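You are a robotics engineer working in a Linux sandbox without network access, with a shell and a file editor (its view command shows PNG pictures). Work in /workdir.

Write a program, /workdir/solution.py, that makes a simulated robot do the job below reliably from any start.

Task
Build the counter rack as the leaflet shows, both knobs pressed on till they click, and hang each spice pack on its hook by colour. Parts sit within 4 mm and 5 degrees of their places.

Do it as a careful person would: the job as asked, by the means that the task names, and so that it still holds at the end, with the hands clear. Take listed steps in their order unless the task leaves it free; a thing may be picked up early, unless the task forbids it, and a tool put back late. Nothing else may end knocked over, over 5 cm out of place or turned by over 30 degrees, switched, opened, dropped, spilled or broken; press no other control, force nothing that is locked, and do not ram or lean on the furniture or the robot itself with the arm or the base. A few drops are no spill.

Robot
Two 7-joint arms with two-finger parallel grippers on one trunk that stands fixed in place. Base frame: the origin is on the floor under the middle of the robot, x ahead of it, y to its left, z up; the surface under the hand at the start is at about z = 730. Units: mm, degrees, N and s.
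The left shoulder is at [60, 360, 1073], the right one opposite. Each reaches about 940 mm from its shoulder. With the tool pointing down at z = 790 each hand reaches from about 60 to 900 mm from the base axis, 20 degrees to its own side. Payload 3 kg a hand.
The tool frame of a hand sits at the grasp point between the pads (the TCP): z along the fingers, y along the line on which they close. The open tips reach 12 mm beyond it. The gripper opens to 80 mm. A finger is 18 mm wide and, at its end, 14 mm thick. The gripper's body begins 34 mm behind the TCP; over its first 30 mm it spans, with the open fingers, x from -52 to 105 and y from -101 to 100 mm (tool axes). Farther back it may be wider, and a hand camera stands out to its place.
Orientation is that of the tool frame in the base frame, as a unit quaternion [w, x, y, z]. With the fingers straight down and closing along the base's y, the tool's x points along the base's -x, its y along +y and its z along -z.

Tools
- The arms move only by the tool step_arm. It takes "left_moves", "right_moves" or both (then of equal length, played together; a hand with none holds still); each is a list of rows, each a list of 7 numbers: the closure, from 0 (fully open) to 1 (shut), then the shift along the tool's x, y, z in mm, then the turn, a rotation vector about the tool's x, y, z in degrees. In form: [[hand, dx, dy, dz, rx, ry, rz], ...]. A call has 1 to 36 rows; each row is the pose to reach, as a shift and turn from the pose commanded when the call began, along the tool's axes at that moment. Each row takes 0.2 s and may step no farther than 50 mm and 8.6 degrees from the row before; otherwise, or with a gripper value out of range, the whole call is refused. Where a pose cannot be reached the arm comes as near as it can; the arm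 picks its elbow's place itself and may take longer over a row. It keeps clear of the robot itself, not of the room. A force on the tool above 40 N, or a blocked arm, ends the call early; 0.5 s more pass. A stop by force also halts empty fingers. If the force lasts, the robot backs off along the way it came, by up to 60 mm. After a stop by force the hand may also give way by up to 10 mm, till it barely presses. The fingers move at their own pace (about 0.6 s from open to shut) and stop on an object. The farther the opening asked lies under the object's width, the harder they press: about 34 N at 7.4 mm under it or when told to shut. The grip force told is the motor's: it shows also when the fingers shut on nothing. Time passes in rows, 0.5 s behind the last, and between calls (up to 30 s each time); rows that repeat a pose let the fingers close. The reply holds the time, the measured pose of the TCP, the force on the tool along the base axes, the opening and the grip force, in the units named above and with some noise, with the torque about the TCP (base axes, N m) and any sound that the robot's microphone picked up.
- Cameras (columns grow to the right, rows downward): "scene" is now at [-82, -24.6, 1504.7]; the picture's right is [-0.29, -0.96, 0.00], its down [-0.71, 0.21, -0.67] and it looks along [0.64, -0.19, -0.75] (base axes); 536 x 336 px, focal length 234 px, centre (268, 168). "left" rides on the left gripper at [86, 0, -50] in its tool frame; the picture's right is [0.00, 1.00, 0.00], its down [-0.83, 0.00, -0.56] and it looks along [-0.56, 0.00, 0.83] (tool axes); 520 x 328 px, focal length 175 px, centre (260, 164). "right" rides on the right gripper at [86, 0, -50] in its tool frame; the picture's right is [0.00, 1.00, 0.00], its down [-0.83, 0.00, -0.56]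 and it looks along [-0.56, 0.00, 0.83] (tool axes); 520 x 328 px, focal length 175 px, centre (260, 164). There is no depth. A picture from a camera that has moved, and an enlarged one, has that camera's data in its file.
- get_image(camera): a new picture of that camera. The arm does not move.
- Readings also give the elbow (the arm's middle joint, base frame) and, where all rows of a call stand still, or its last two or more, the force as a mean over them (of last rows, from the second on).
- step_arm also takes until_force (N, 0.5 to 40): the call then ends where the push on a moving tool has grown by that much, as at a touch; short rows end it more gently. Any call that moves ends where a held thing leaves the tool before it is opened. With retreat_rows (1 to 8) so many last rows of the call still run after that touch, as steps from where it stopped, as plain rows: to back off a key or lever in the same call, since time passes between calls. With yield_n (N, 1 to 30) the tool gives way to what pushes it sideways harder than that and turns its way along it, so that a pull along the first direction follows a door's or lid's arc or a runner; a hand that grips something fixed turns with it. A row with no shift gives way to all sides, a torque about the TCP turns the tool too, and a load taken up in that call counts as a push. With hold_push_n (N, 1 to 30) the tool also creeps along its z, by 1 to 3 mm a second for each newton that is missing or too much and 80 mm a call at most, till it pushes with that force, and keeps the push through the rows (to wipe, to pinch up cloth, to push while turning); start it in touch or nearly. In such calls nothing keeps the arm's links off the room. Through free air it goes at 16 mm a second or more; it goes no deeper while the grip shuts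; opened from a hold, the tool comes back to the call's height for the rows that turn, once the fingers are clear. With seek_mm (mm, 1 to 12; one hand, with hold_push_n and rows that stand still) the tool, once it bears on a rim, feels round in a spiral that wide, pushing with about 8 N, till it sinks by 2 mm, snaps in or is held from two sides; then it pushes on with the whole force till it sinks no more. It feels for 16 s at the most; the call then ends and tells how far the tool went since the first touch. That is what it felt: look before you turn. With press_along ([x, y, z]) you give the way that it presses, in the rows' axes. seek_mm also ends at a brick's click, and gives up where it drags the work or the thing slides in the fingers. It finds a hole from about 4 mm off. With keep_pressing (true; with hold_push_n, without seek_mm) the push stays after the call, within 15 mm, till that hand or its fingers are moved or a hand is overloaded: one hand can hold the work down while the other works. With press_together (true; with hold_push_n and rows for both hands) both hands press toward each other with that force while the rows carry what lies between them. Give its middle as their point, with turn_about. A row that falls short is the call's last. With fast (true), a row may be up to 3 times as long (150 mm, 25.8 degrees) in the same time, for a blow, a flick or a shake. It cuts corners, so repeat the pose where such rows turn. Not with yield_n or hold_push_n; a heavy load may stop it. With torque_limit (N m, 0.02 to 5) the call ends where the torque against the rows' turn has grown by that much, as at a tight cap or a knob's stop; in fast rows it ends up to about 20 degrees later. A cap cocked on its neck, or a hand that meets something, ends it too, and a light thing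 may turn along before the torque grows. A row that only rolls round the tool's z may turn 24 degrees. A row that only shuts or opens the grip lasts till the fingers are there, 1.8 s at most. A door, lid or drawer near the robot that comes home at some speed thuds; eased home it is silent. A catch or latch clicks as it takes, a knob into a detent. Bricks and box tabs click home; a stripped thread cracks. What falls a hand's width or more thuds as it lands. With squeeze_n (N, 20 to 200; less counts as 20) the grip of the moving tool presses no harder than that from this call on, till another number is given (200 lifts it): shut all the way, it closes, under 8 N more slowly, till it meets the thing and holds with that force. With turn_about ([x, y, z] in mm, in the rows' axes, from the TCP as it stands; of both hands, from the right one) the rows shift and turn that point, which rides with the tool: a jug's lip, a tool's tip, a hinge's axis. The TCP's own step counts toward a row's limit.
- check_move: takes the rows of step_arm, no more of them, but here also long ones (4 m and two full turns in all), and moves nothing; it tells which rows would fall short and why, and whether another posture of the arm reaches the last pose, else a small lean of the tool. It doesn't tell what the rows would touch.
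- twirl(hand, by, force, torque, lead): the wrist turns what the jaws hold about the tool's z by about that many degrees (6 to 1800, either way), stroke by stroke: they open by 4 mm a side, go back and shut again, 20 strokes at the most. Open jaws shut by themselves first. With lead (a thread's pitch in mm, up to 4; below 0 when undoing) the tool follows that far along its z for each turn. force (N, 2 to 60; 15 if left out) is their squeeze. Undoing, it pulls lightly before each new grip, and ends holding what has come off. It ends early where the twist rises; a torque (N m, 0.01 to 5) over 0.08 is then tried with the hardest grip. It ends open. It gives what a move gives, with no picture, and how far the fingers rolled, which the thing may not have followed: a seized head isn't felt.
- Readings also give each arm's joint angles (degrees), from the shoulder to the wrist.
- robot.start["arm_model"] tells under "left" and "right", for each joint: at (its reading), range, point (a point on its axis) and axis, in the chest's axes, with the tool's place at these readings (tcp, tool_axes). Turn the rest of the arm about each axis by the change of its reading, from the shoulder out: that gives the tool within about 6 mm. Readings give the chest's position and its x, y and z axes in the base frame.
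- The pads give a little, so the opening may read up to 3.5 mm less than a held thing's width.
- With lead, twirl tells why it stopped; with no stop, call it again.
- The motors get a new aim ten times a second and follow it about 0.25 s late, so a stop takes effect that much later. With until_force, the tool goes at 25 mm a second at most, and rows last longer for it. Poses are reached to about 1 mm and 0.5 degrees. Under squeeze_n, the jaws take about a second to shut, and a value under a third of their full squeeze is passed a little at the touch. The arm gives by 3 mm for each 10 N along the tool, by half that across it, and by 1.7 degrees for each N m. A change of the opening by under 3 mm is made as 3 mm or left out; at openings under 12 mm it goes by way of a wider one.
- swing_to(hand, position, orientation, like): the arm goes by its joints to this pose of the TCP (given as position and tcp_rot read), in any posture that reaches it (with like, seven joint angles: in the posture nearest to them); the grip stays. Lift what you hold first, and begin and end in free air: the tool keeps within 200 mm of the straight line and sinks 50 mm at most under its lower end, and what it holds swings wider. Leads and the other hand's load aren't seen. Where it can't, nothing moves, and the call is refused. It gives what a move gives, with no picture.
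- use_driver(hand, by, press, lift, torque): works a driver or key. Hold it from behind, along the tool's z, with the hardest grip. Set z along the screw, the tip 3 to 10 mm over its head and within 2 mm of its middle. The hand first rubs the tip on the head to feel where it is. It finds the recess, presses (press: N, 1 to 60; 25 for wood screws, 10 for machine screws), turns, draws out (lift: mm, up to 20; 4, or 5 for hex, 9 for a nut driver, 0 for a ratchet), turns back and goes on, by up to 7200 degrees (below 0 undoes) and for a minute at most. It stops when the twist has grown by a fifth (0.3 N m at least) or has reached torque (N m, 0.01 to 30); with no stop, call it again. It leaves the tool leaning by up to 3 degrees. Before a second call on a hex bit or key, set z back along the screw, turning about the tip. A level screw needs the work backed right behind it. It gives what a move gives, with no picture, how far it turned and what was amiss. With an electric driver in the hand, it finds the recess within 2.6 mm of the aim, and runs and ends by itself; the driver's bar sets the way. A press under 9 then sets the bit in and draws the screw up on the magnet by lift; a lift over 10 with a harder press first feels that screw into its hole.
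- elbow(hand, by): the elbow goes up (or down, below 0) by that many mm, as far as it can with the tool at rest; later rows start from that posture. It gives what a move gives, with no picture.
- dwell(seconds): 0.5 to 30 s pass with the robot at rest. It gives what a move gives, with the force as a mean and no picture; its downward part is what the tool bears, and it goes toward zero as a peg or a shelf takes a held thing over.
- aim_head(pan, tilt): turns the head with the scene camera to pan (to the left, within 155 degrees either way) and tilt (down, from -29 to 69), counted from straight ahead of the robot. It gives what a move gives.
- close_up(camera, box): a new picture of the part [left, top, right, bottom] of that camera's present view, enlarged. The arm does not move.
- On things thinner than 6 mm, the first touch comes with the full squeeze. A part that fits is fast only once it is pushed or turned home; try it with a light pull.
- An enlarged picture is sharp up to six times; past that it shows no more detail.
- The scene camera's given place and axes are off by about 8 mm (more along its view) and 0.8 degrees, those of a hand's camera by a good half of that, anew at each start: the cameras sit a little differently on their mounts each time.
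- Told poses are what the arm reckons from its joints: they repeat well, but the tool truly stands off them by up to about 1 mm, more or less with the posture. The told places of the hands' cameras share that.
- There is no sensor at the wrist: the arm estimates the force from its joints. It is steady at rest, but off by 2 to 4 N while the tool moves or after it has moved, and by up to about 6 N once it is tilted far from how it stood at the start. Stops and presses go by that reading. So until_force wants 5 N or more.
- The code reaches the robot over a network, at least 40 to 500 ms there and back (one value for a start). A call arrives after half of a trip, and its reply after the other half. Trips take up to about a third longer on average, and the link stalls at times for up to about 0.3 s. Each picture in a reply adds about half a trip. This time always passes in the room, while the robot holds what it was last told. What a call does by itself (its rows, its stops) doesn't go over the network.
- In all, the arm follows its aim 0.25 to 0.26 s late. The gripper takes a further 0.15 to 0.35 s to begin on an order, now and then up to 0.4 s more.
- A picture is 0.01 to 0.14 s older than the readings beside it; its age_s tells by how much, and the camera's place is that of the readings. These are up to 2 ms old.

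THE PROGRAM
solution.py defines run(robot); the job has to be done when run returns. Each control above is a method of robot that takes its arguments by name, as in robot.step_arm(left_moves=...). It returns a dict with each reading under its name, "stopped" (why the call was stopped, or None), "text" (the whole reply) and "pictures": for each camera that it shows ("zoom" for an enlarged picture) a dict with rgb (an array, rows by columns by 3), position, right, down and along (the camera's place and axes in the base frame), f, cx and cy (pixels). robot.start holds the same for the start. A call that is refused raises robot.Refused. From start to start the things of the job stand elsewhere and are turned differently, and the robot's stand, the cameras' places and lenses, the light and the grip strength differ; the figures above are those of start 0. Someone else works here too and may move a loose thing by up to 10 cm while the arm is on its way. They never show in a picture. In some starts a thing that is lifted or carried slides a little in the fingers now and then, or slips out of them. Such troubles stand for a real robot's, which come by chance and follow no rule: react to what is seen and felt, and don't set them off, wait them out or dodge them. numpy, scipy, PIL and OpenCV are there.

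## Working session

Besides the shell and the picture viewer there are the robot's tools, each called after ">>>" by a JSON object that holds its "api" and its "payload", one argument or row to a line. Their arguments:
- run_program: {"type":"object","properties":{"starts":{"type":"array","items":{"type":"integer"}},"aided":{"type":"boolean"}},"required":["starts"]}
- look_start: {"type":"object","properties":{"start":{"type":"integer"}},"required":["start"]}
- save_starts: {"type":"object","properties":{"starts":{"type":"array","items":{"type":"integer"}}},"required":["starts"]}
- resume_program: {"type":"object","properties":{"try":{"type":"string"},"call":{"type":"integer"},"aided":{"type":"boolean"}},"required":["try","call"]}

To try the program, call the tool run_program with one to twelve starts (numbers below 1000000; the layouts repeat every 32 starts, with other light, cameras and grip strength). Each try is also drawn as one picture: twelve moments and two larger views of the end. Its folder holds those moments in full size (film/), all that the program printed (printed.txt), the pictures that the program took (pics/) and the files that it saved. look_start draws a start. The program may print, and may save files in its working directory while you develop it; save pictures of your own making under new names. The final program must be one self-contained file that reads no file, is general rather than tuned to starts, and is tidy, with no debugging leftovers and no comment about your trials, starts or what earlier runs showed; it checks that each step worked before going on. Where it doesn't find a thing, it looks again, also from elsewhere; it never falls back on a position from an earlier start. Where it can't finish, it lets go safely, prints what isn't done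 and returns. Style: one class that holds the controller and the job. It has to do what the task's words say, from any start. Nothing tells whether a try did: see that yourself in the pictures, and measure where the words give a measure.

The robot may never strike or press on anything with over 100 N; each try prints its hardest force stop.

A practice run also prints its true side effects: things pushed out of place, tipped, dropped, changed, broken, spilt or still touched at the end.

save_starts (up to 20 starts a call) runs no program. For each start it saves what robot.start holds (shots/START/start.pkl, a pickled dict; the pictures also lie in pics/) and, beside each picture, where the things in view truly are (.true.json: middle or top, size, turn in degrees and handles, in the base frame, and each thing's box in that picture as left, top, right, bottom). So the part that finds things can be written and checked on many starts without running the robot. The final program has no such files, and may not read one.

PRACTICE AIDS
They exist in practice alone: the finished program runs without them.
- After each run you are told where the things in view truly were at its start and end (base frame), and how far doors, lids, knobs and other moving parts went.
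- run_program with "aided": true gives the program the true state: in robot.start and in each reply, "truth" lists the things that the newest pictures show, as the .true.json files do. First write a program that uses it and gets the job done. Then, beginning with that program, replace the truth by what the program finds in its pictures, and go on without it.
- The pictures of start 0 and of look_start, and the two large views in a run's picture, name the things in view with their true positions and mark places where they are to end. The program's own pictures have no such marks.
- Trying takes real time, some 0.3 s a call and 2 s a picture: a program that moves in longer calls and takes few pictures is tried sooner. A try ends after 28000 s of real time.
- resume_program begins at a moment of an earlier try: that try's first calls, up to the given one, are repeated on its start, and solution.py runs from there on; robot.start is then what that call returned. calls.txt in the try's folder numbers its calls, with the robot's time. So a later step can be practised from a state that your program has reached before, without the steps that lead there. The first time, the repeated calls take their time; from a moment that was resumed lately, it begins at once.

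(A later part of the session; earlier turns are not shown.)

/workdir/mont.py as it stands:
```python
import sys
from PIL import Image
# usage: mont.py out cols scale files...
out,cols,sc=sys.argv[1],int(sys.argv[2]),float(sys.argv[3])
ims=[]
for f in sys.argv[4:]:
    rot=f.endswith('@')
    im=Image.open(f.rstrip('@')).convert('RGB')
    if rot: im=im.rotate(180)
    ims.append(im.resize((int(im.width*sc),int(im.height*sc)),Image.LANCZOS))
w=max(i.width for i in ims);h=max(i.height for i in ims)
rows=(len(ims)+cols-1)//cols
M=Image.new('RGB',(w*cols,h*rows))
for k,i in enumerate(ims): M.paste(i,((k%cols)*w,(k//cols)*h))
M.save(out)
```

>>> {"api": "run_program", "payload": {
  "starts": [20,21,22,23,24,25,26,27,28,29,30,31]
}}

```text
start 20: the program ran to its end; ended at 903 s after 504 calls; force stops 0; side effects: none; picture: runs/032_start20/film.png
truly, at the start (base frame, mm): rack post middle [570.0, -15.0, 833.0], turned -90.0 degrees; rack post middle [570.0, -445.0, 833.0], turned -90.0 degrees; hook rail middle [346.0, -230.0, 765.0], turned -90.0 degrees; display hook middle [504.0, -21.0, 745.0], turned 92.0 degrees; pepper pack middle [410.0, -470.0, 802.0], turned -90.0 degrees; display hook middle [328.0, 19.0, 745.0], turned -89.0 degrees; turmeric pack middle [500.0, -470.0, 802.0], turned -90.0 degrees; display hook middle [563.0, 86.0, 745.0], turned 105.0 degrees; chilli pack middle [410.0, -558.0, 802.0], turned -90.0 degrees; display hook middle [479.0, 143.0, 745.0], turned 59.0 degrees; cinnamon pack middle [500.0, -558.0, 802.0], turned -90.0 degrees; card sign middle [605.0, -230.0, 767.0], turned -90.0 degrees; post knob middle [280.0, -18.0, 750.0], turned -73.0 degrees; post knob middle [286.0, -344.0, 750.0],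 turned 161.0 degrees; rack foot middle [498.0, -230.0, 763.0], turned -90.0 degrees; counter rack work board middle [455.0, -230.0, 753.0], turned -90.0 degrees
truly, at the end (base frame, mm): rack post middle [525.0, -90.0, 837.0], turned 53.0 degrees; rack post middle [525.0, -370.0, 837.0], turned 63.0 degrees; hook rail middle [525.0, -229.0, 921.0], turned -90.0 degrees; display hook middle [495.0, -325.0, 918.0], turned -90.0 degrees; pepper pack middle [491.0, -134.0, 871.0], turned -90.0 degrees; display hook middle [495.0, -197.0, 918.0], turned -90.0 degrees; turmeric pack middle [491.0, -197.0, 871.0], turned -91.0 degrees; display hook middle [494.0, -134.0, 918.0], turned -90.0 degrees; chilli pack middle [493.0, -262.0, 871.0], turned -90.0 degrees; display hook middle [495.0, -261.0, 918.0], turned -90.0 degrees; cinnamon pack middle [493.0, -325.0, 871.0], turned -89.0 degrees; card sign middle [532.0, -229.0, 948.0], turned -90.0 degrees; post knob middle [524.0, -90.0, 930.0], turned -21.0 degrees; post knob middle [525.0, -370.0, 930.0], turned -176.0 degrees
truly, parts that move: kitchen scale tare button slides from 0 (shut) to 2 (open) mm: -0 at the start, -0 to -0 on the way, -0 at the end
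The rack is built and the packs hang on it.
2352s cpu 257 laid knob r; laid hook r

start 21: the program ran to its end; ended at 859 s after 475 calls; force stops 1, the hardest at 40 N; side effects: none; picture: runs/032_start21/film.png
truly, at the start (base frame, mm): rack post middle [620.0, -15.0, 833.0], turned -90.0 degrees; rack post middle [620.0, -445.0, 833.0], turned -90.0 degrees; hook rail middle [448.0, -202.0, 757.0], turned 89.0 degrees; display hook middle [514.0, -9.0, 745.0], turned -124.0 degrees; pepper pack middle [460.0, -470.0, 802.0], turned -90.0 degrees; display hook middle [383.0, 51.0, 745.0], turned -63.0 degrees; turmeric pack middle [550.0, -470.0, 802.0], turned -90.0 degrees; display hook middle [467.0, 52.0, 752.0], turned -93.0 degrees; chilli pack middle [460.0, -558.0, 802.0], turned -90.0 degrees; display hook middle [475.0, 151.0, 748.0], turned 180.0 degrees; cinnamon pack middle [550.0, -558.0, 802.0], turned -90.0 degrees; card sign middle [655.0, -230.0, 767.0], turned -90.0 degrees; post knob middle [355.0, -118.0, 750.0], turned 169.0 degrees; post knob middle [388.0, -409.0, 750.0], turned -84.0 degrees; rack foot middle [548.0, -230.0, 763.0], turned -90.0 degrees; counter rack work board middle [505.0, -230.0, 753.0], turned -90.0 degrees
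truly, at the end (base frame, mm): rack post middle [575.0, -90.0, 837.0], turned 102.0 degrees; rack post middle [575.0, -370.0, 837.0], turned 65.0 degrees; hook rail middle [574.0, -229.0, 921.0], turned -90.0 degrees; display hook middle [544.0, -134.0, 918.0], turned -90.0 degrees; pepper pack middle [543.0, -134.0, 871.0], turned -89.0 degrees; display hook middle [544.0, -261.0, 918.0], turned -90.0 degrees; turmeric pack middle [542.0, -197.0, 871.0], turned -90.0 degrees; display hook middle [544.0, -197.0, 918.0], turned -90.0 degrees; chilli pack middle [541.0, -262.0, 871.0], turned -91.0 degrees; display hook middle [544.0, -326.0, 918.0], turned -90.0 degrees; cinnamon pack middle [543.0, -325.0, 871.0], turned -90.0 degrees; card sign middle [581.0, -229.0, 948.0], turned -90.0 degrees; post knob middle [574.0, -90.0, 930.0], turned -161.0 degrees; post knob middle [575.0, -370.0, 930.0], turned 26.0 degrees
truly, parts that move: kitchen scale tare button slides from 0 (shut) to 2 (open) mm: -0 at the start, -0 to -0 on the way, -0 at the end
The rack is built and the packs hang on it.
2201s cpu 237 laid hook r

start 22: the program ran to its end; ended at 1010 s after 533 calls; force stops 0; side effects: none; picture: runs/032_start22/film.png
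truly, at the start (base frame, mm): rack post middle [620.0, -65.0, 833.0], turned -90.0 degrees; rack post middle [620.0, -495.0, 833.0], turned -90.0 degrees; hook rail middle [396.0, -280.0, 765.0], turned -90.0 degrees; display hook middle [537.0, -58.0, 753.0], turned 114.0 degrees; pepper pack middle [460.0, -520.0, 802.0], turned -90.0 degrees; display hook middle [446.0, 0.0, 756.0], turned -90.0 degrees; turmeric pack middle [550.0, -520.0, 802.0], turned -90.0 degrees; display hook middle [572.0, 33.0, 745.0], turned -111.0 degrees; chilli pack middle [460.0, -608.0, 802.0], turned -90.0 degrees; display hook middle [444.0, 56.0, 753.0], turned 91.0 degrees; cinnamon pack middle [550.0, -608.0, 802.0], turned -90.0 degrees; card sign middle [655.0, -280.0, 767.0], turned -90.0 degrees; post knob middle [332.0, -57.0, 750.0], turned 63.0 degrees; post knob middle [327.0, -453.0, 750.0], turned 75.0 degrees; counter rack work board middle [505.0, -280.0, 753.0], turned -90.0 degrees; rack foot middle [548.0, -280.0, 763.0], turned -90.0 degrees
truly, at the end (base frame, mm): rack post middle [575.0, -140.0, 837.0], turned -42.0 degrees; rack post middle [575.0, -420.0, 837.0], turned 55.0 degrees; hook rail middle [575.0, -280.0, 921.0], turned -90.0 degrees; display hook middle [545.0, -184.0, 918.0], turned -90.0 degrees; pepper pack middle [543.0, -183.0, 871.0], turned -89.0 degrees; display hook middle [545.0, -248.0, 918.0], turned -90.0 degrees; turmeric pack middle [544.0, -247.0, 871.0], turned -90.0 degrees; display hook middle [545.0, -312.0, 918.0], turned -90.0 degrees; chilli pack middle [543.0, -312.0, 871.0], turned -88.0 degrees; display hook middle [545.0, -375.0, 918.0], turned -90.0 degrees; cinnamon pack middle [543.0, -376.0, 871.0],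 turned -90.0 degrees; card sign middle [581.0, -280.0, 948.0], turned -90.0 degrees; post knob middle [575.0, -140.0, 930.0], turned 93.0 degrees; post knob middle [575.0, -420.0, 930.0], turned -157.0 degrees
truly, parts that move: kitchen scale tare button slides from 0 (shut) to 2 (open) mm: -0 at the start, -0 to -0 on the way, -0 at the end
The rack is built and the packs hang on it.
2468s cpu 272 laid knob r; sign: part slipped out of fingers

start 23: the program ran to its end; ended at 2683 s after 1510 calls; force stops 0; side effects: none; picture: runs/032_start23/film.png
truly, at the start (base frame, mm): rack post middle [720.0, -65.0, 833.0], turned -90.0 degrees; rack post middle [720.0, -495.0, 833.0], turned -90.0 degrees; hook rail middle [496.0, -280.0, 765.0], turned -90.0 degrees; display hook middle [629.0, -51.0, 753.0], turned 109.0 degrees; pepper pack middle [560.0, -520.0, 802.0], turned -90.0 degrees; display hook middle [487.0, -6.0, 745.0], turned -36.0 degrees; turmeric pack middle [650.0, -520.0, 802.0], turned -90.0 degrees; display hook middle [631.0, 0.0, 756.0], turned -90.0 degrees; chilli pack middle [560.0, -608.0, 802.0], turned -90.0 degrees; display hook middle [609.0, 164.0, 741.0], turned 147.0 degrees; cinnamon pack middle [650.0, -608.0, 802.0], turned -90.0 degrees; card sign middle [755.0, -280.0, 767.0], turned -90.0 degrees; post knob middle [441.0, -77.0, 750.0], turned 79.0 degrees; post knob middle [444.0, -423.0, 750.0], turned -132.0 degrees; counter rack work board middle [605.0, -280.0, 753.0], turned -90.0 degrees; rack foot middle [648.0, -280.0, 763.0], turned -90.0 degrees
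truly, at the end (base frame, mm): rack post middle [675.0, -140.0, 837.0], turned 105.0 degrees; rack post middle [675.0, -420.0, 837.0], turned 68.0 degrees; hook rail middle [676.0, -280.0, 921.0], turned -90.0 degrees; display hook middle [646.0, -185.0, 920.0], turned -90.0 degrees; pepper pack middle [560.0, -520.0, 802.0], turned -90.0 degrees; display hook middle [647.0, -312.0, 920.0], turned -90.0 degrees; turmeric pack middle [650.0, -520.0, 802.0], turned -90.0 degrees; display hook middle [647.0, -249.0, 920.0], turned -90.0 degrees; chilli pack middle [560.0, -608.0, 802.0], turned -90.0 degrees; display hook middle [658.0, -183.0, 787.0], turned 10.0 degrees; cinnamon pack middle [650.0, -608.0, 802.0], turned -90.0 degrees; card sign middle [755.0, -439.0, 767.0], turned -90.0 degrees; post knob middle [675.0, -140.0, 930.0], turned 123.0 degrees; post knob middle [675.0, -420.0, 930.0], turned -55.0 degrees
truly, parts that move: kitchen scale tare button slides from 0 (shut) to 2 (open) mm: -0 at the start, -0 to -0 on the way, -0 at the end
Not done: hook 4, green pack, yellow pack, red pack, blue pack, sign (the part is not to be found).
5188s cpu 853 hook 4: part slipped out of fingers; hook 4: part is not to be found; hook 4: part is not to be found; hook 4: part is not to be found; hook 4: part is not to be found; hook 4: part is not to be found; hook 4: part is not to be found; hook 4: part is not to be found; hook 4: part is not to be found; hook 4: part is not to be found; hook 4: part is not to be found; hook 4: part is not to be found; hook 4: part is not to be found; hook 4: part is not to be found; hook 4: part is not to be found; hook 4: part is not to be found

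start 24: the program ran to its end; ended at 866 s after 483 calls; force stops 0; side effects: none; picture: runs/032_start24/film.png
truly, at the start (base frame, mm): rack post middle [720.0, -65.0, 833.0], turned -90.0 degrees; rack post middle [720.0, -495.0, 833.0], turned -90.0 degrees; hook rail middle [434.0, -286.0, 757.0], turned 91.0 degrees; display hook middle [648.0, -36.0, 745.0], turned 127.0 degrees; pepper pack middle [560.0, -520.0, 802.0], turned -90.0 degrees; display hook middle [515.0, 1.0, 745.0], turned -47.0 degrees; turmeric pack middle [650.0, -520.0, 802.0], turned -90.0 degrees; display hook middle [664.0, 21.0, 745.0], turned -71.0 degrees; chilli pack middle [560.0, -608.0, 802.0], turned -90.0 degrees; display hook middle [531.0, 106.0, 745.0], turned 156.0 degrees; cinnamon pack middle [650.0, -608.0, 802.0], turned -90.0 degrees; card sign middle [755.0, -280.0, 767.0], turned -90.0 degrees; post knob middle [502.0, -52.0, 750.0], turned 158.0 degrees; post knob middle [487.0, -387.0, 750.0], turned 48.0 degrees; counter rack work board middle [605.0, -280.0, 753.0], turned -90.0 degrees; rack foot middle [648.0, -280.0, 763.0], turned -90.0 degrees
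truly, at the end (base frame, mm): rack post middle [675.0, -140.0, 837.0], turned -19.0 degrees; rack post middle [675.0, -420.0, 837.0], turned 20.0 degrees; hook rail middle [675.0, -281.0, 921.0], turned -90.0 degrees; display hook middle [645.0, -185.0, 918.0], turned -90.0 degrees; pepper pack middle [643.0, -183.0, 871.0], turned -90.0 degrees; display hook middle [645.0, -313.0, 918.0], turned -90.0 degrees; turmeric pack middle [645.0, -248.0, 871.0], turned -90.0 degrees; display hook middle [645.0, -248.0, 918.0], turned -90.0 degrees; chilli pack middle [644.0, -313.0, 871.0], turned -90.0 degrees; display hook middle [645.0, -376.0, 918.0], turned -90.0 degrees; cinnamon pack middle [645.0, -377.0, 871.0], turned -90.0 degrees; card sign middle [682.0, -280.0, 948.0], turned -90.0 degrees; post knob middle [675.0, -140.0, 930.0], turned -159.0 degrees; post knob middle [675.0, -420.0, 930.0], turned 64.0 degrees
truly, parts that move: kitchen scale tare button slides from 0 (shut) to 2 (open) mm: -0 at the start, -0 to -0 on the way, -0 at the end
The rack is built and the packs hang on it.
2155s cpu 215

start 25: the program ran to its end; ended at 922 s after 462 calls; force stops 0; side effects: none; picture: runs/032_start25/film.png
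truly, at the start (base frame, mm): rack post middle [720.0, -165.0, 833.0], turned -90.0 degrees; rack post middle [720.0, -595.0, 833.0], turned -90.0 degrees; hook rail middle [496.0, -380.0, 765.0], turned -90.0 degrees; display hook middle [631.0, -155.0, 756.0], turned -90.0 degrees; pepper pack middle [560.0, -620.0, 802.0], turned -90.0 degrees; display hook middle [573.0, -165.0, 745.0], turned 11.0 degrees; turmeric pack middle [650.0, -620.0, 802.0], turned -90.0 degrees; display hook middle [629.0, -63.0, 745.0], turned 138.0 degrees; chilli pack middle [560.0, -708.0, 802.0], turned -90.0 degrees; display hook middle [566.0, 12.0, 745.0], turned -41.0 degrees; cinnamon pack middle [650.0, -708.0, 802.0], turned -90.0 degrees; card sign middle [755.0, -380.0, 767.0], turned -90.0 degrees; post knob middle [511.0, -171.0, 750.0], turned 71.0 degrees; post knob middle [500.0, -619.0, 750.0], turned 175.0 degrees; counter rack work board middle [605.0, -380.0, 753.0], turned -90.0 degrees; rack foot middle [648.0, -380.0, 763.0], turned -90.0 degrees
truly, at the end (base frame, mm): rack post middle [675.0, -240.0, 837.0], turned 14.0 degrees; rack post middle [675.0, -520.0, 837.0], turned 65.0 degrees; hook rail middle [675.0, -380.0, 921.0], turned -90.0 degrees; display hook middle [645.0, -284.0, 918.0], turned -90.0 degrees; pepper pack middle [643.0, -284.0, 871.0], turned -90.0 degrees; display hook middle [645.0, -348.0, 918.0], turned -90.0 degrees; turmeric pack middle [644.0, -348.0, 871.0], turned -89.0 degrees; display hook middle [645.0, -412.0, 918.0], turned -90.0 degrees; chilli pack middle [644.0, -411.0, 871.0], turned -90.0 degrees; display hook middle [645.0, -476.0, 918.0], turned -90.0 degrees; cinnamon pack middle [645.0, -476.0, 871.0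], turned -90.0 degrees; card sign middle [682.0, -380.0, 948.0], turned -90.0 degrees; post knob middle [674.0, -240.0, 930.0], turned 125.0 degrees
truly, parts that move: kitchen scale tare button slides from 0 (shut) to 2 (open) mm: -0 at the start, -0 to -0 on the way, -0 at the end
The rack is built and the packs hang on it.
2255s cpu 229 short

start 26: the program ran to its end; ended at 1026 s after 540 calls; force stops 0; side effects: none; picture: runs/032_start26/film.png
truly, at the start (base frame, mm): rack post middle [720.0, -65.0, 833.0], turned -90.0 degrees; rack post middle [720.0, -495.0, 833.0], turned -90.0 degrees; hook rail middle [537.0, -190.0, 757.0], turned 93.0 degrees; display hook middle [631.0, -55.0, 756.0], turned -90.0 degrees; pepper pack middle [560.0, -520.0, 802.0], turned -90.0 degrees; display hook middle [632.0, 41.0, 745.0], turned 22.0 degrees; turmeric pack middle [650.0, -520.0, 802.0], turned -90.0 degrees; display hook middle [747.0, 1.0, 745.0], turned 15.0 degrees; chilli pack middle [560.0, -608.0, 802.0], turned -90.0 degrees; display hook middle [577.0, 96.0, 745.0], turned -22.0 degrees; cinnamon pack middle [650.0, -608.0, 802.0], turned -90.0 degrees; card sign middle [755.0, -280.0, 767.0], turned -90.0 degrees; post knob middle [466.0, -43.0, 750.0], turned 56.0 degrees; post knob middle [477.0, -455.0, 750.0], turned 129.0 degrees; counter rack work board middle [605.0, -280.0, 753.0], turned -90.0 degrees; rack foot middle [648.0, -280.0, 763.0], turned -90.0 degrees
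truly, at the end (base frame, mm): rack post middle [675.0, -140.0, 837.0], turned -118.0 degrees; rack post middle [675.0, -420.0, 837.0], turned 169.0 degrees; hook rail middle [675.0, -281.0, 921.0], turned -90.0 degrees; display hook middle [645.0, -184.0, 918.0], turned -90.0 degrees; pepper pack middle [643.0, -184.0, 871.0], turned -90.0 degrees; display hook middle [644.0, -312.0, 918.0], turned -90.0 degrees; turmeric pack middle [645.0, -248.0, 871.0], turned -90.0 degrees; display hook middle [645.0, -248.0, 918.0], turned -90.0 degrees; chilli pack middle [643.0, -312.0, 871.0], turned -89.0 degrees; display hook middle [644.0, -376.0, 918.0], turned -90.0 degrees; cinnamon pack middle [644.0, -376.0, 871.0], turned -90.0 degrees; card sign middle [681.0, -281.0, 948.0], turned -90.0 degrees; post knob middle [675.0, -140.0, 930.0], turned 94.0 degrees; post knob middle [674.0, -420.0, 930.0], turned -145.0 degrees
truly, parts that move: kitchen scale tare button slides from 0 (shut) to 2 (open) mm: -0 at the start, -0 to -0 on the way, -0 at the end
The rack is built and the packs hang on it.
2427s cpu 240 miss hook; miss hook; miss hook; sign: part is not where it was seen

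start 27: the program ran to its end; ended at 3134 s after 1726 calls; force stops 0; side effects: none; picture: runs/032_start27/film.png
truly, at the start (base frame, mm): rack post middle [670.0, -65.0, 833.0], turned -90.0 degrees; rack post middle [670.0, -495.0, 833.0], turned -90.0 degrees; hook rail middle [446.0, -280.0, 765.0], turned -90.0 degrees; display hook middle [549.0, -20.0, 745.0], turned -96.0 degrees; pepper pack middle [510.0, -520.0, 802.0], turned -90.0 degrees; display hook middle [437.0, 25.0, 745.0], turned -96.0 degrees; turmeric pack middle [600.0, -520.0, 802.0], turned -90.0 degrees; display hook middle [663.0, 61.0, 745.0], turned 60.0 degrees; chilli pack middle [510.0, -608.0, 802.0], turned -90.0 degrees; display hook middle [552.0, 116.0, 745.0], turned 66.0 degrees; cinnamon pack middle [600.0, -608.0, 802.0], turned -90.0 degrees; card sign middle [705.0, -280.0, 767.0], turned -90.0 degrees; post knob middle [401.0, -96.0, 750.0], turned 92.0 degrees; post knob middle [381.0, -423.0, 750.0], turned -170.0 degrees; rack foot middle [597.0, -280.0, 763.0], turned -90.0 degrees; counter rack work board middle [555.0, -280.0, 753.0], turned -90.0 degrees
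truly, at the end (base frame, mm): rack post middle [625.0, -140.0, 837.0], turned -18.0 degrees; rack post middle [625.0, -420.0, 837.0], turned 54.0 degrees; hook rail middle [626.0, -281.0, 921.0], turned -90.0 degrees; display hook middle [597.0, -185.0, 920.0], turned -90.0 degrees; pepper pack middle [510.0, -520.0, 802.0], turned -90.0 degrees; display hook middle [596.0, -248.0, 920.0], turned -90.0 degrees; turmeric pack middle [600.0, -520.0, 802.0], turned -90.0 degrees; display hook middle [755.0, 23.0, 739.0], turned 0.0 degrees; chilli pack middle [510.0, -608.0, 802.0], turned -90.0 degrees; display hook middle [597.0, -312.0, 920.0], turned -90.0 degrees; cinnamon pack middle [600.0, -608.0, 802.0], turned -90.0 degrees; card sign middle [705.0, -438.0, 767.0], turned -90.0 degrees; post knob middle [625.0, -140.0, 930.0], turned 123.0 degrees; post knob middle [625.0, -420.0, 930.0], turned -41.0 degrees
truly, parts that move: kitchen scale tare button slides from 0 (shut) to 2 (open) mm: -0 at the start, -0 to -0 on the way, -0 at the end
Not done: hook 4, green pack, yellow pack, red pack, blue pack, sign (the part is not to be found).
6079s cpu 921 rail: part slipped out of fingers; hook 3: part slipped out of fingers; hook 4: part is not to be found; short; hook 4: part is not to be found; hook 4: part is not to be found; hook 4: part is not to be found; hook 4: part is not to be found; hook 4: part is not to be found; hook 4: part is not to be found; hook 4: part is not to be found; hook 4: part is not to be found; hook 4: part is not to be found; hook 4: part is not to be found; hook 4: part is not to be found; hook 4: part is not to be found; short; hook 4: part is not to be found; hook 4: part is not to be found; hook 4: part is not to be found

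start 28: the program ran to its end; ended at 761 s after 462 calls; force stops 0; side effects: none; picture: runs/032_start28/film.png
truly, at the start (base frame, mm): rack post middle [620.0, -15.0, 833.0], turned -90.0 degrees; rack post middle [620.0, -445.0, 833.0], turned -90.0 degrees; hook rail middle [436.0, -195.0, 757.0], turned -87.0 degrees; display hook middle [531.0, -5.0, 756.0], turned -90.0 degrees; pepper pack middle [460.0, -470.0, 802.0], turned -90.0 degrees; display hook middle [438.0, 107.0, 753.0], turned 115.0 degrees; turmeric pack middle [550.0, -470.0, 802.0], turned -90.0 degrees; display hook middle [550.0, 184.0, 745.0], turned 144.0 degrees; chilli pack middle [460.0, -558.0, 802.0], turned -90.0 degrees; display hook middle [430.0, 214.0, 741.0], turned -165.0 degrees; cinnamon pack middle [550.0, -558.0, 802.0], turned -90.0 degrees; card sign middle [655.0, -230.0, 767.0], turned -90.0 degrees; post knob middle [369.0, -51.0, 750.0], turned -125.0 degrees; post knob middle [349.0, -418.0, 750.0], turned -27.0 degrees; rack foot middle [548.0, -230.0, 763.0], turned -90.0 degrees; counter rack work board middle [505.0, -230.0, 753.0], turned -90.0 degrees
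truly, at the end (base frame, mm): rack post middle [575.0, -90.0, 837.0], turned -4.0 degrees; rack post middle [575.0, -370.0, 837.0], turned 38.0 degrees; hook rail middle [575.0, -230.0, 921.0], turned -90.0 degrees; display hook middle [545.0, -134.0, 918.0], turned -90.0 degrees; pepper pack middle [544.0, -134.0, 871.0], turned -90.0 degrees; display hook middle [545.0, -198.0, 918.0], turned -90.0 degrees; turmeric pack middle [543.0, -197.0, 871.0], turned -90.0 degrees; display hook middle [545.0, -261.0, 918.0], turned -90.0 degrees; chilli pack middle [544.0, -261.0, 871.0], turned -90.0 degrees; display hook middle [545.0, -325.0, 918.0], turned -90.0 degrees; cinnamon pack middle [543.0, -325.0, 871.0], turned -90.0 degrees; card sign middle [582.0, -229.0, 948.0], turned -90.0 degrees; post knob middle [575.0, -90.0, 930.0], turned -108.0 degrees; post knob middle [575.0, -370.0, 930.0], turned 61.0 degrees
truly, parts that move: kitchen scale tare button slides from 0 (shut) to 2 (open) mm: -0 at the start, -0 to -0 on the way, -0 at the end
The rack is built and the packs hang on it.
2023s cpu 207

start 29: the program ran to its end; ended at 881 s after 484 calls; force stops 0; side effects: none; picture: runs/032_start29/film.png
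truly, at the start (base frame, mm): rack post middle [670.0, -65.0, 833.0], turned -90.0 degrees; rack post middle [670.0, -495.0, 833.0], turned -90.0 degrees; hook rail middle [413.0, -325.0, 757.0], turned -77.0 degrees; display hook middle [611.0, -67.0, 757.0], turned 66.0 degrees; pepper pack middle [510.0, -520.0, 802.0], turned -90.0 degrees; display hook middle [457.0, -6.0, 745.0], turned 179.0 degrees; turmeric pack middle [600.0, -520.0, 802.0], turned -90.0 degrees; display hook middle [588.0, 60.0, 745.0], turned -134.0 degrees; chilli pack middle [510.0, -608.0, 802.0], turned -90.0 degrees; display hook middle [440.0, 111.0, 745.0], turned -152.0 degrees; cinnamon pack middle [600.0, -608.0, 802.0], turned -90.0 degrees; card sign middle [705.0, -280.0, 767.0], turned -90.0 degrees; post knob middle [396.0, -135.0, 750.0], turned 17.0 degrees; post knob middle [418.0, -525.0, 750.0], turned -16.0 degrees; counter rack work board middle [555.0, -280.0, 753.0], turned -90.0 degrees; rack foot middle [598.0, -280.0, 763.0], turned -90.0 degrees
truly, at the end (base frame, mm): rack post middle [625.0, -140.0, 837.0], turned 36.0 degrees; rack post middle [625.0, -420.0, 837.0], turned 78.0 degrees; hook rail middle [624.0, -279.0, 921.0], turned -90.0 degrees; display hook middle [594.0, -184.0, 918.0], turned -90.0 degrees; pepper pack middle [592.0, -183.0, 871.0], turned -90.0 degrees; display hook middle [594.0, -247.0, 918.0], turned -90.0 degrees; turmeric pack middle [593.0, -247.0, 871.0], turned -90.0 degrees; display hook middle [594.0, -312.0, 918.0], turned -90.0 degrees; chilli pack middle [594.0, -311.0, 871.0], turned -90.0 degrees; display hook middle [594.0, -376.0, 918.0], turned -90.0 degrees; cinnamon pack middle [594.0, -376.0, 871.0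], turned -90.0 degrees; card sign middle [631.0, -279.0, 948.0], turned -90.0 degrees; post knob middle [624.0, -140.0, 930.0], turned 46.0 degrees; post knob middle [624.0, -420.0, 930.0], turned 82.0 degrees
truly, parts that move: kitchen scale tare button slides from 0 (shut) to 2 (open) mm: -0 at the start, -0 to -0 on the way, -0 at the end
The rack is built and the packs hang on it.
2263s cpu 219 left knob: part is no longer where it was seen

start 30: the program ran to its end; ended at 1332 s after 580 calls; force stops 0; side effects: none; picture: runs/032_start30/film.png
truly, at the start (base frame, mm): rack post middle [570.0, -65.0, 833.0], turned -90.0 degrees; rack post middle [570.0, -495.0, 833.0], turned -90.0 degrees; hook rail middle [360.0, -360.0, 764.0], turned 95.0 degrees; display hook middle [481.0, -55.0, 756.0], turned -90.0 degrees; pepper pack middle [410.0, -520.0, 802.0], turned -90.0 degrees; display hook middle [495.0, 15.0, 753.0], turned 55.0 degrees; turmeric pack middle [500.0, -520.0, 802.0], turned -90.0 degrees; display hook middle [627.0, 1.0, 741.0], turned 72.0 degrees; chilli pack middle [410.0, -608.0, 802.0], turned -90.0 degrees; display hook middle [488.0, 129.0, 745.0], turned 162.0 degrees; cinnamon pack middle [500.0, -608.0, 802.0], turned -90.0 degrees; card sign middle [605.0, -280.0, 767.0], turned -90.0 degrees; post knob middle [313.0, -35.0, 750.0], turned -42.0 degrees; post knob middle [289.0, -374.0, 750.0], turned -43.0 degrees; counter rack leaflet middle [752.0, -375.0, 863.0], turned -90.0 degrees; rack foot middle [498.0, -280.0, 763.0], turned -90.0 degrees
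truly, at the end (base frame, mm): rack post middle [526.0, -140.0, 837.0], turned -1.0 degrees; rack post middle [525.0, -420.0, 837.0], turned 77.0 degrees; hook rail middle [526.0, -279.0, 921.0], turned -90.0 degrees; display hook middle [497.0, -183.0, 920.0], turned -90.0 degrees; pepper pack middle [410.0, -520.0, 802.0], turned -90.0 degrees; display hook middle [496.0, -247.0, 920.0], turned -90.0 degrees; turmeric pack middle [500.0, -520.0, 802.0], turned -90.0 degrees; display hook middle [638.0, -294.0, 742.0], turned 9.0 degrees; chilli pack middle [410.0, -608.0, 802.0], turned -90.0 degrees; display hook middle [496.0, -311.0, 920.0], turned -90.0 degrees; cinnamon pack middle [500.0, -608.0, 802.0], turned -90.0 degrees; card sign middle [605.0, -438.0, 767.0], turned -90.0 degrees; post knob middle [525.0, -140.0, 930.0], turned -23.0 degrees; post knob middle [525.0, -420.0, 930.0], turned 28.0 degrees
truly, parts that move: kitchen scale tare button slides from 0 (shut) to 2 (open) mm: -0 at the start, -0 to -0 on the way, -0 at the end
Not done: hook 4, green pack, yellow pack, red pack, blue pack, sign (the hand cannot get at the part).
2852s cpu 513 laid knob r; hook 3: part slipped out of fingers; hook 4: part is not to be found; hook 4: hand cannot get at part; hook 4: hand cannot get at part; hook 4: hand cannot get at part; hook 4: hand cannot get at part; hook 4: hand cannot get at part; hook 4: hand cannot get at part; hook 4: hand cannot get at part; hook 4: hand cannot get at part; hook 4: hand cannot get at part; hook 4: hand cannot get at part; hook 4: hand cannot get at part; hook 4: hand cannot get at part; hook 4: hand cannot get at part; hook 4: hand cannot get at part; hook 4: hand cannot get at part

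start 31: the program ran to its end; ended at 818 s after 473 calls; force stops 0; side effects: none; picture: runs/032_start31/film.png
truly, at the start (base frame, mm): rack post middle [620.0, -65.0, 833.0], turned -90.0 degrees; rack post middle [620.0, -495.0, 833.0], turned -90.0 degrees; hook rail middle [424.0, -282.0, 763.0], turned -73.0 degrees; display hook middle [531.0, -55.0, 756.0], turned -90.0 degrees; pepper pack middle [460.0, -520.0, 802.0], turned -90.0 degrees; display hook middle [494.0, 17.0, 745.0], turned -105.0 degrees; turmeric pack middle [550.0, -520.0, 802.0], turned -90.0 degrees; display hook middle [590.0, 55.0, 745.0], turned -159.0 degrees; chilli pack middle [460.0, -608.0, 802.0], turned -90.0 degrees; display hook middle [473.0, 124.0, 745.0], turned -106.0 degrees; cinnamon pack middle [550.0, -608.0, 802.0], turned -90.0 degrees; card sign middle [655.0, -280.0, 767.0], turned -90.0 degrees; post knob middle [326.0, -79.0, 750.0], turned 127.0 degrees; post knob middle [334.0, -513.0, 750.0], turned -163.0 degrees; rack foot middle [547.0, -280.0, 763.0], turned -90.0 degrees; counter rack work board middle [505.0, -280.0, 753.0], turned -90.0 degrees
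truly, at the end (base frame, mm): rack post middle [574.0, -140.0, 837.0], turned 56.0 degrees; rack post middle [575.0, -420.0, 837.0], turned 80.0 degrees; hook rail middle [574.0, -281.0, 921.0], turned -90.0 degrees; display hook middle [544.0, -185.0, 918.0], turned -90.0 degrees; pepper pack middle [541.0, -184.0, 871.0], turned -91.0 degrees; display hook middle [544.0, -249.0, 918.0], turned -90.0 degrees; turmeric pack middle [541.0, -249.0, 871.0], turned -90.0 degrees; display hook middle [544.0, -313.0, 918.0], turned -90.0 degrees; chilli pack middle [543.0, -314.0, 871.0], turned -90.0 degrees; display hook middle [544.0, -377.0, 918.0], turned -90.0 degrees; cinnamon pack middle [543.0, -376.0, 871.0], turned -91.0 degrees; card sign middle [581.0, -281.0, 948.0], turned -90.0 degrees; post knob middle [574.0, -140.0, 930.0], turned 157.0 degrees; post knob middle [574.0, -420.0, 930.0], turned -30.0 degrees
truly, parts that move: kitchen scale tare button slides from 0 (shut) to 2 (open) mm: -0 at the start, -0 to -0 on the way, -0 at the end
The rack is built and the packs hang on it.
2082s cpu 212
```

```bash
cd /workdir; for s in 22 23 27 30; do echo == $s; grep -B4 "slipped out" runs/032_start$s/log.txt | grep "lose\|travel failed" | sed 's/  */ /g' | cut -c10-175; done; grep -h "search hook" runs/032_start23/log.txt | tail -n +12 | sed 's/  */ /g' | cut -c10-90 | head -8;  grep -B2 -A1 "passed its" runs/032_start21/log.txt | sed 's/  */ /g' | cut -c10-175; grep -A14 "slipped out" runs/032_start23/log.txt | grep survey | head -2; grep -A30 "slipped out" runs/032_start23/log.txt | grep survey | head -2; python - <<'EOF'
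from PIL import Image
ims=[Image.open(f'/workdir/runs/032_start{s}/film.png').crop((200,640,560,900)).resize((630,455)) for s in (23,27,30)]
M=Image.new('RGB',(1890,455))
for k,i in enumerate(ims): M.paste(i,(630*k,0))
M.save('/tmp/a.png')
EOF
```

```text
== 22
 lose sign [ 107. -158.8 121.7][0.6 0.4 0.2]
 travel failed [ 108.9 -243.9 53.7] y91 l[0. 0.] [-30. 38. 15. 110. -15. 35. -96.] -> [ 37.7 -84.9 277.9] y90 l[ 0. -0.] at [ 108.2 -244. 175.4] y91 l[0. 0.] [ -33. 2
== 23
 lose hook [ 23.6 -96.8 213.7][-0.2 0.1 -0.2]
 travel failed [-44.6 436.2 36.2] y-32 l[-7. 4.] [ 50. 66. -11. 56. 9. 66. 73.] -> [ 23.5 -96.6 239. ] y90 l[ 0. -0.] at [ 23.7 -96.7 236.5] y90 l[-0. 0.] [ 3. 17. -4
== 27
 lose rail [-152.9 0.1 148. ][ 0.1 -0. -0.2]
 travel failed [-152.8 -1.2 20.7] y90 l[15. 0.] [ -11. 22. 24. 152. 48. 8. -127.] -> [ 27.5 -1.4 230.3] y90 l[15. -0.] at [-152.9 -1.3 145.4] y90 l[15. 0.] [ -8. -5. 
 lose hook [ 75.9 244.5 201. ][-155.4 -7.8 -13.8]
 travel failed [ 54.4 348.9 26. ] y-30 l[11. 19.] [ 43. 67. -21. 60. 41. 72. 44.] -> [ 19.4 -32.6 231.7] y-180 l[-0. -0.] at [ 82.2 243.6 214.5] y24 l[ 9. 13.] [ 41. 
== 30
 lose hook [ 61. 18.9 207.6][31.4 -2.7 -1.9]
 travel failed [121.2 289.9 37.1] y79 l[-10. 12.] [ 36. 53. -2. 79. -0. 64. -44.] -> [ 22.8 -35.9 239.1] y-90 l[15. 0.] at [ 61.8 15.6 230. ] y-58 l[13. 5.] [ 31. 3. 
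 search hook 0.67 [-50.3 426.6 13.1][-122.4 -33. -0.8]
 search hook 0.36 [ 9. 96. 25.6][ 50.1 48.5 -55.4]
 search hook 0.25 [-209.7 330.1 6.8][-179. 54.6 -178.5]
 search hook 0.22 [-206.7 414.1 7.3][ 99.4 1.4 -168. ]
 search hook 0.31 [ 119. -126.5 66.1][ 12.5 -60. 83.3]
 search hook 0.36 [12.8 98.1 23.5][ -26.1 50.1 -115.2]
 search hook 0.41 [-224.2 421.4 26.1][ 39. 49.1 111.8]
 search hook 0.21 [-203.6 396.8 10.9][ 92.4 -5.2 -163.1]
 plan seat 74 2.1s right w 14 [-172.9 201.6 33.8] y94 l[ 0. -10.] 32 22 -> [ 23.2 -95.7 202.8] y90 l[ 0. -0.] 24 12
 measure d050 0.86 [] 1 free [-0.7 1.1 -0.2 -1.1 1.3 0.8] base 
 step_arm stopped in row 1 (right hand): the force on the tool passed its limit [0.7, -0.9, 0.6] [-171.2 203.9 34.4] y94 l[-1. -9.]
 grip 13.2 [0.7, -0.9, 0.6] [ 22. 25. 18. 141. -59. 16. 1.]
1563 c322 survey d053 [ -0.5 -96.7  20. ] missing ['hook']
1563 c322 survey d053 [ -0.5 -96.7  20. ] missing ['hook']
1642 c342 survey d057 [-45. 290.  20.] missing ['hook']
```

```bash
cd /workdir; python - <<'EOF'
from PIL import Image
ims=[Image.open(f'/workdir/runs/032_start{s}/film/'+sorted(__import__('os').listdir(f'/workdir/runs/032_start{s}/film'))[11]) for s in (23,27,30)]
print([i.size for i in ims], sorted(__import__('os').listdir('/workdir/runs/032_start23/film')))
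EOF
grep "survey\|locate" runs/032_start27/log.txt | tail -n +14 | head -22 | awk '{print $3,$4,$5,$6,$7,$8}' | tr '\n' ';'; echo; grep "locate" runs/032_start23/log.txt | sed -n 11,13p; grep -B1 "locate" runs/032_start30/log.txt | tail -2; a=$(grep "locate" runs/032_start23/log.txt | sed -n 11p | awk '{print $4}'); b=$(grep "locate" runs/032_start30/log.txt | tail -1 | awk '{print $4}'); c=$(grep "survey" runs/032_start27/log.txt | grep " 50. 400" | head -1 | awk '{print $4}'); python mont.py /tmp/a.png 1 1 runs/032_start23/${a}_*.jpg runs/032_start27/${c}_*.jpg runs/032_start30/${b}_*.jpg; echo $a $b $c
```

```text
[(640, 400), (640, 400), (640, 400)] ['00_0s.png', '01_47s.png', '02_134s.png', '03_256s.png', '04_397s.png', '05_620s.png', '06_901s.png', '07_1114s.png', '08_1379s.png', '09_1790s.png', '10_2202s.png', '11_2683s.png']
locate d054 hook   ;locate d059 hook   ;survey d062 [-45. 290. 20.] missing;survey d063 [-160. 200. 20.] missing;survey d064 [ 50. 200. 20.];survey d065 [-160. 400. 20.] missing;survey d066 [ 50. 400. 20.];survey d067 [-160. 0. 20.] missing;survey d068 [50. 0. 20.] missing;survey d069 [-160. -200. 20.] missing;survey d070 [ 50. -200. 20.];survey d071 [-160. -400. 20.] missing;survey d072 [ 50. -400. 20.];locate d073 hook   ;survey d076 [-45. 290. 20.] missing;survey d077 [-160. 200. 20.] missing;survey d078 [ 50. 200. 20.];survey d079 [-160. 400. 20.] missing;survey d080 [ 50. 400. 20.];survey d081 [-160. 0. 20.] missing;locate d082 hook   ;survey d083 [50. 0. 20.] missing;
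1642 c342 locate d054 hook
1799 c389 locate d065 hook
1906 c423 locate d069 hook
2823 c576   search hook 0.68 [143.1 -38.  1.3][ -80.5  0.7 -109.7]
2823 c576 locate d093 hook
d054 d093 d066
```

View /tmp/a.png

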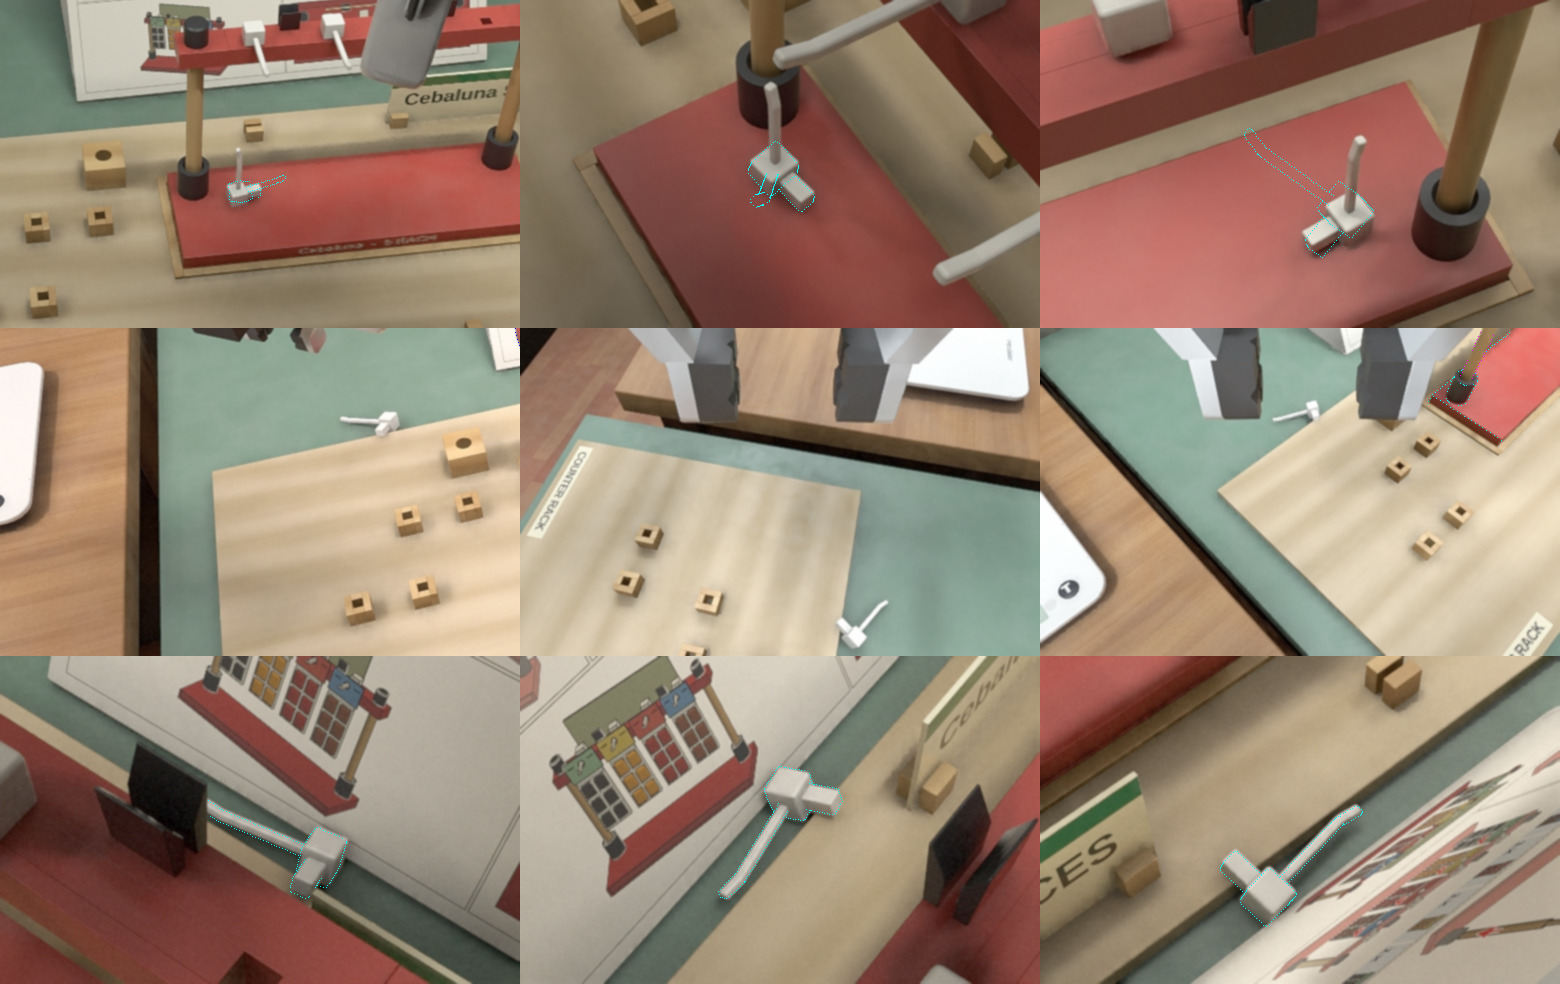

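```bash
cd /workdir; grep -n "behind" src/*.py | cut -c1-170; sed -n '/^def crowding/,/^def distinct/p;/^def guesses/,/odds.sum() < 8/p' src/d_search.py | head -50; cat dev/t25.py
```

```text
src/d_search.py:216:        away = (length(middles[:, :2] - zone.middle[:2]) > zone.radius) | (middles @ zone.behind > 0)
src/g_job.py:52:                   behind=inverse(self.board.pose @ shift(x=150))[0])
src/g_job.py:584:        """Slides the sign along its holder: right behind the finished rack the hand would have no room for it."""
def crowding(model, probes, zone):
    """Gives the function that tells, for many poses, how much of the picture round them has the model's main paint."""
    def density(probe):
        span = int(5 * model.radius * probe.view.f / length(zone.middle - probe.view.pose[:3, 3])) + 1
        return np.pad(cv2.blur(np.float32(probe.masks[probe.layers[0]]), (span, span)), 1)

    def crowded(places):
        middles, shares = (places @ np.r_[model.middle, 1])[:, :3], []
        for probe, share in zip(probes, densities):
            column, row = padded_pixels(probe.view, middles)
            shares.append(share[row, column])
        return np.mean(shares, axis=0)

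    densities = [density(probe) for probe in probes]
    return crowded


def padded_pixels(view, points):
    """Columns and rows of points in a map with a border."""
    return (project(view, points)[0] + 1.5).clip(0, view.size + 1).astype(int).T


def edge_probe(thing, frame, view, hulls):
    """What `misfit` needs to match a body's present outline, fixed in the frame, with edges that run its way."""
    line = outline(thing, view, hulls, spacing=9)
    return Bag(view=view, points=apply(inverse(frame) @ thing.pose, line.points), layers=direction(*line.normals.T),
               maps=edge_maps(view), ceiling=np.pad(np.ones(view.image.shape[:2]), 1, constant_values=0.5))


def misfit(places, probes, reach):
    """For each of many poses, how far the probes' points lie from what they seek: 0 on it, 1 out of reach."""
    costs = []
    for probe in probes:
        view = probe.view
        seen = np.float32(inverse(view.pose) @ places)[:, :3].reshape(-1, 4)
        seen = (seen[:, :3] @ np.float32(probe.points.T) + seen[:, 3:]).reshape(len(places), 3, -1)
        scale = seen[:, 2].clip(10) / view.f
        column, row = ((seen[:, k] / scale + view.centre[k] + 1.5).clip(0, view.size[k] + 1).astype(int)
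                       for k in (0, 1))
        costs.append(np.minimum(probe.maps[probe.layers, row, column] * scale / reach, probe.ceiling[row, column]))
    return np.hstack(costs).mean(1)


def nudges(sixes):
    T = np.tile(np.eye(4), (len(sixes), 1, 1))
    T[:, :3, :3], T[:, :3, 3] = Rotation.from_rotvec(sixes[:, 3:], degrees=True).as_matrix(), sixes[:, :3]
    return T


def climb(places, cost, pivot, steps, trials, dice):
from off import *
D=replay('../runs/026_start43/d033.pkl'); kind=HOOK; dice=np.random.default_rng(0)
probes=[colour_probe(kind.shape,v,D.bodies) for v in D.views]
for h in (shift(7.5,225,16),shift(7.5,225,0),inverse(D.board.pose)@D.hint,shift(7.5,224.3,29.6)@spin(x=180)):
    t=body(kind.shape,D.board.pose@h); c=misfit(t.pose[None],probes,5); q=fit(D.views,[t],[loose(t,(3,6))],D.bodies,reaches=(6,4,3,2))
    print(P(D,D.board.pose@h),c,round(q,2),P(D,t.pose),round(doubts(t,probes,D.bodies),2),[round(support(t,[v],D.bodies),2) for v in D.views])
for k in range(4):
    f=search(kind,D.views,D.bodies,D.zone,dice,[D.hint]); print(round(f.score,2),P(D,f.pose))
```

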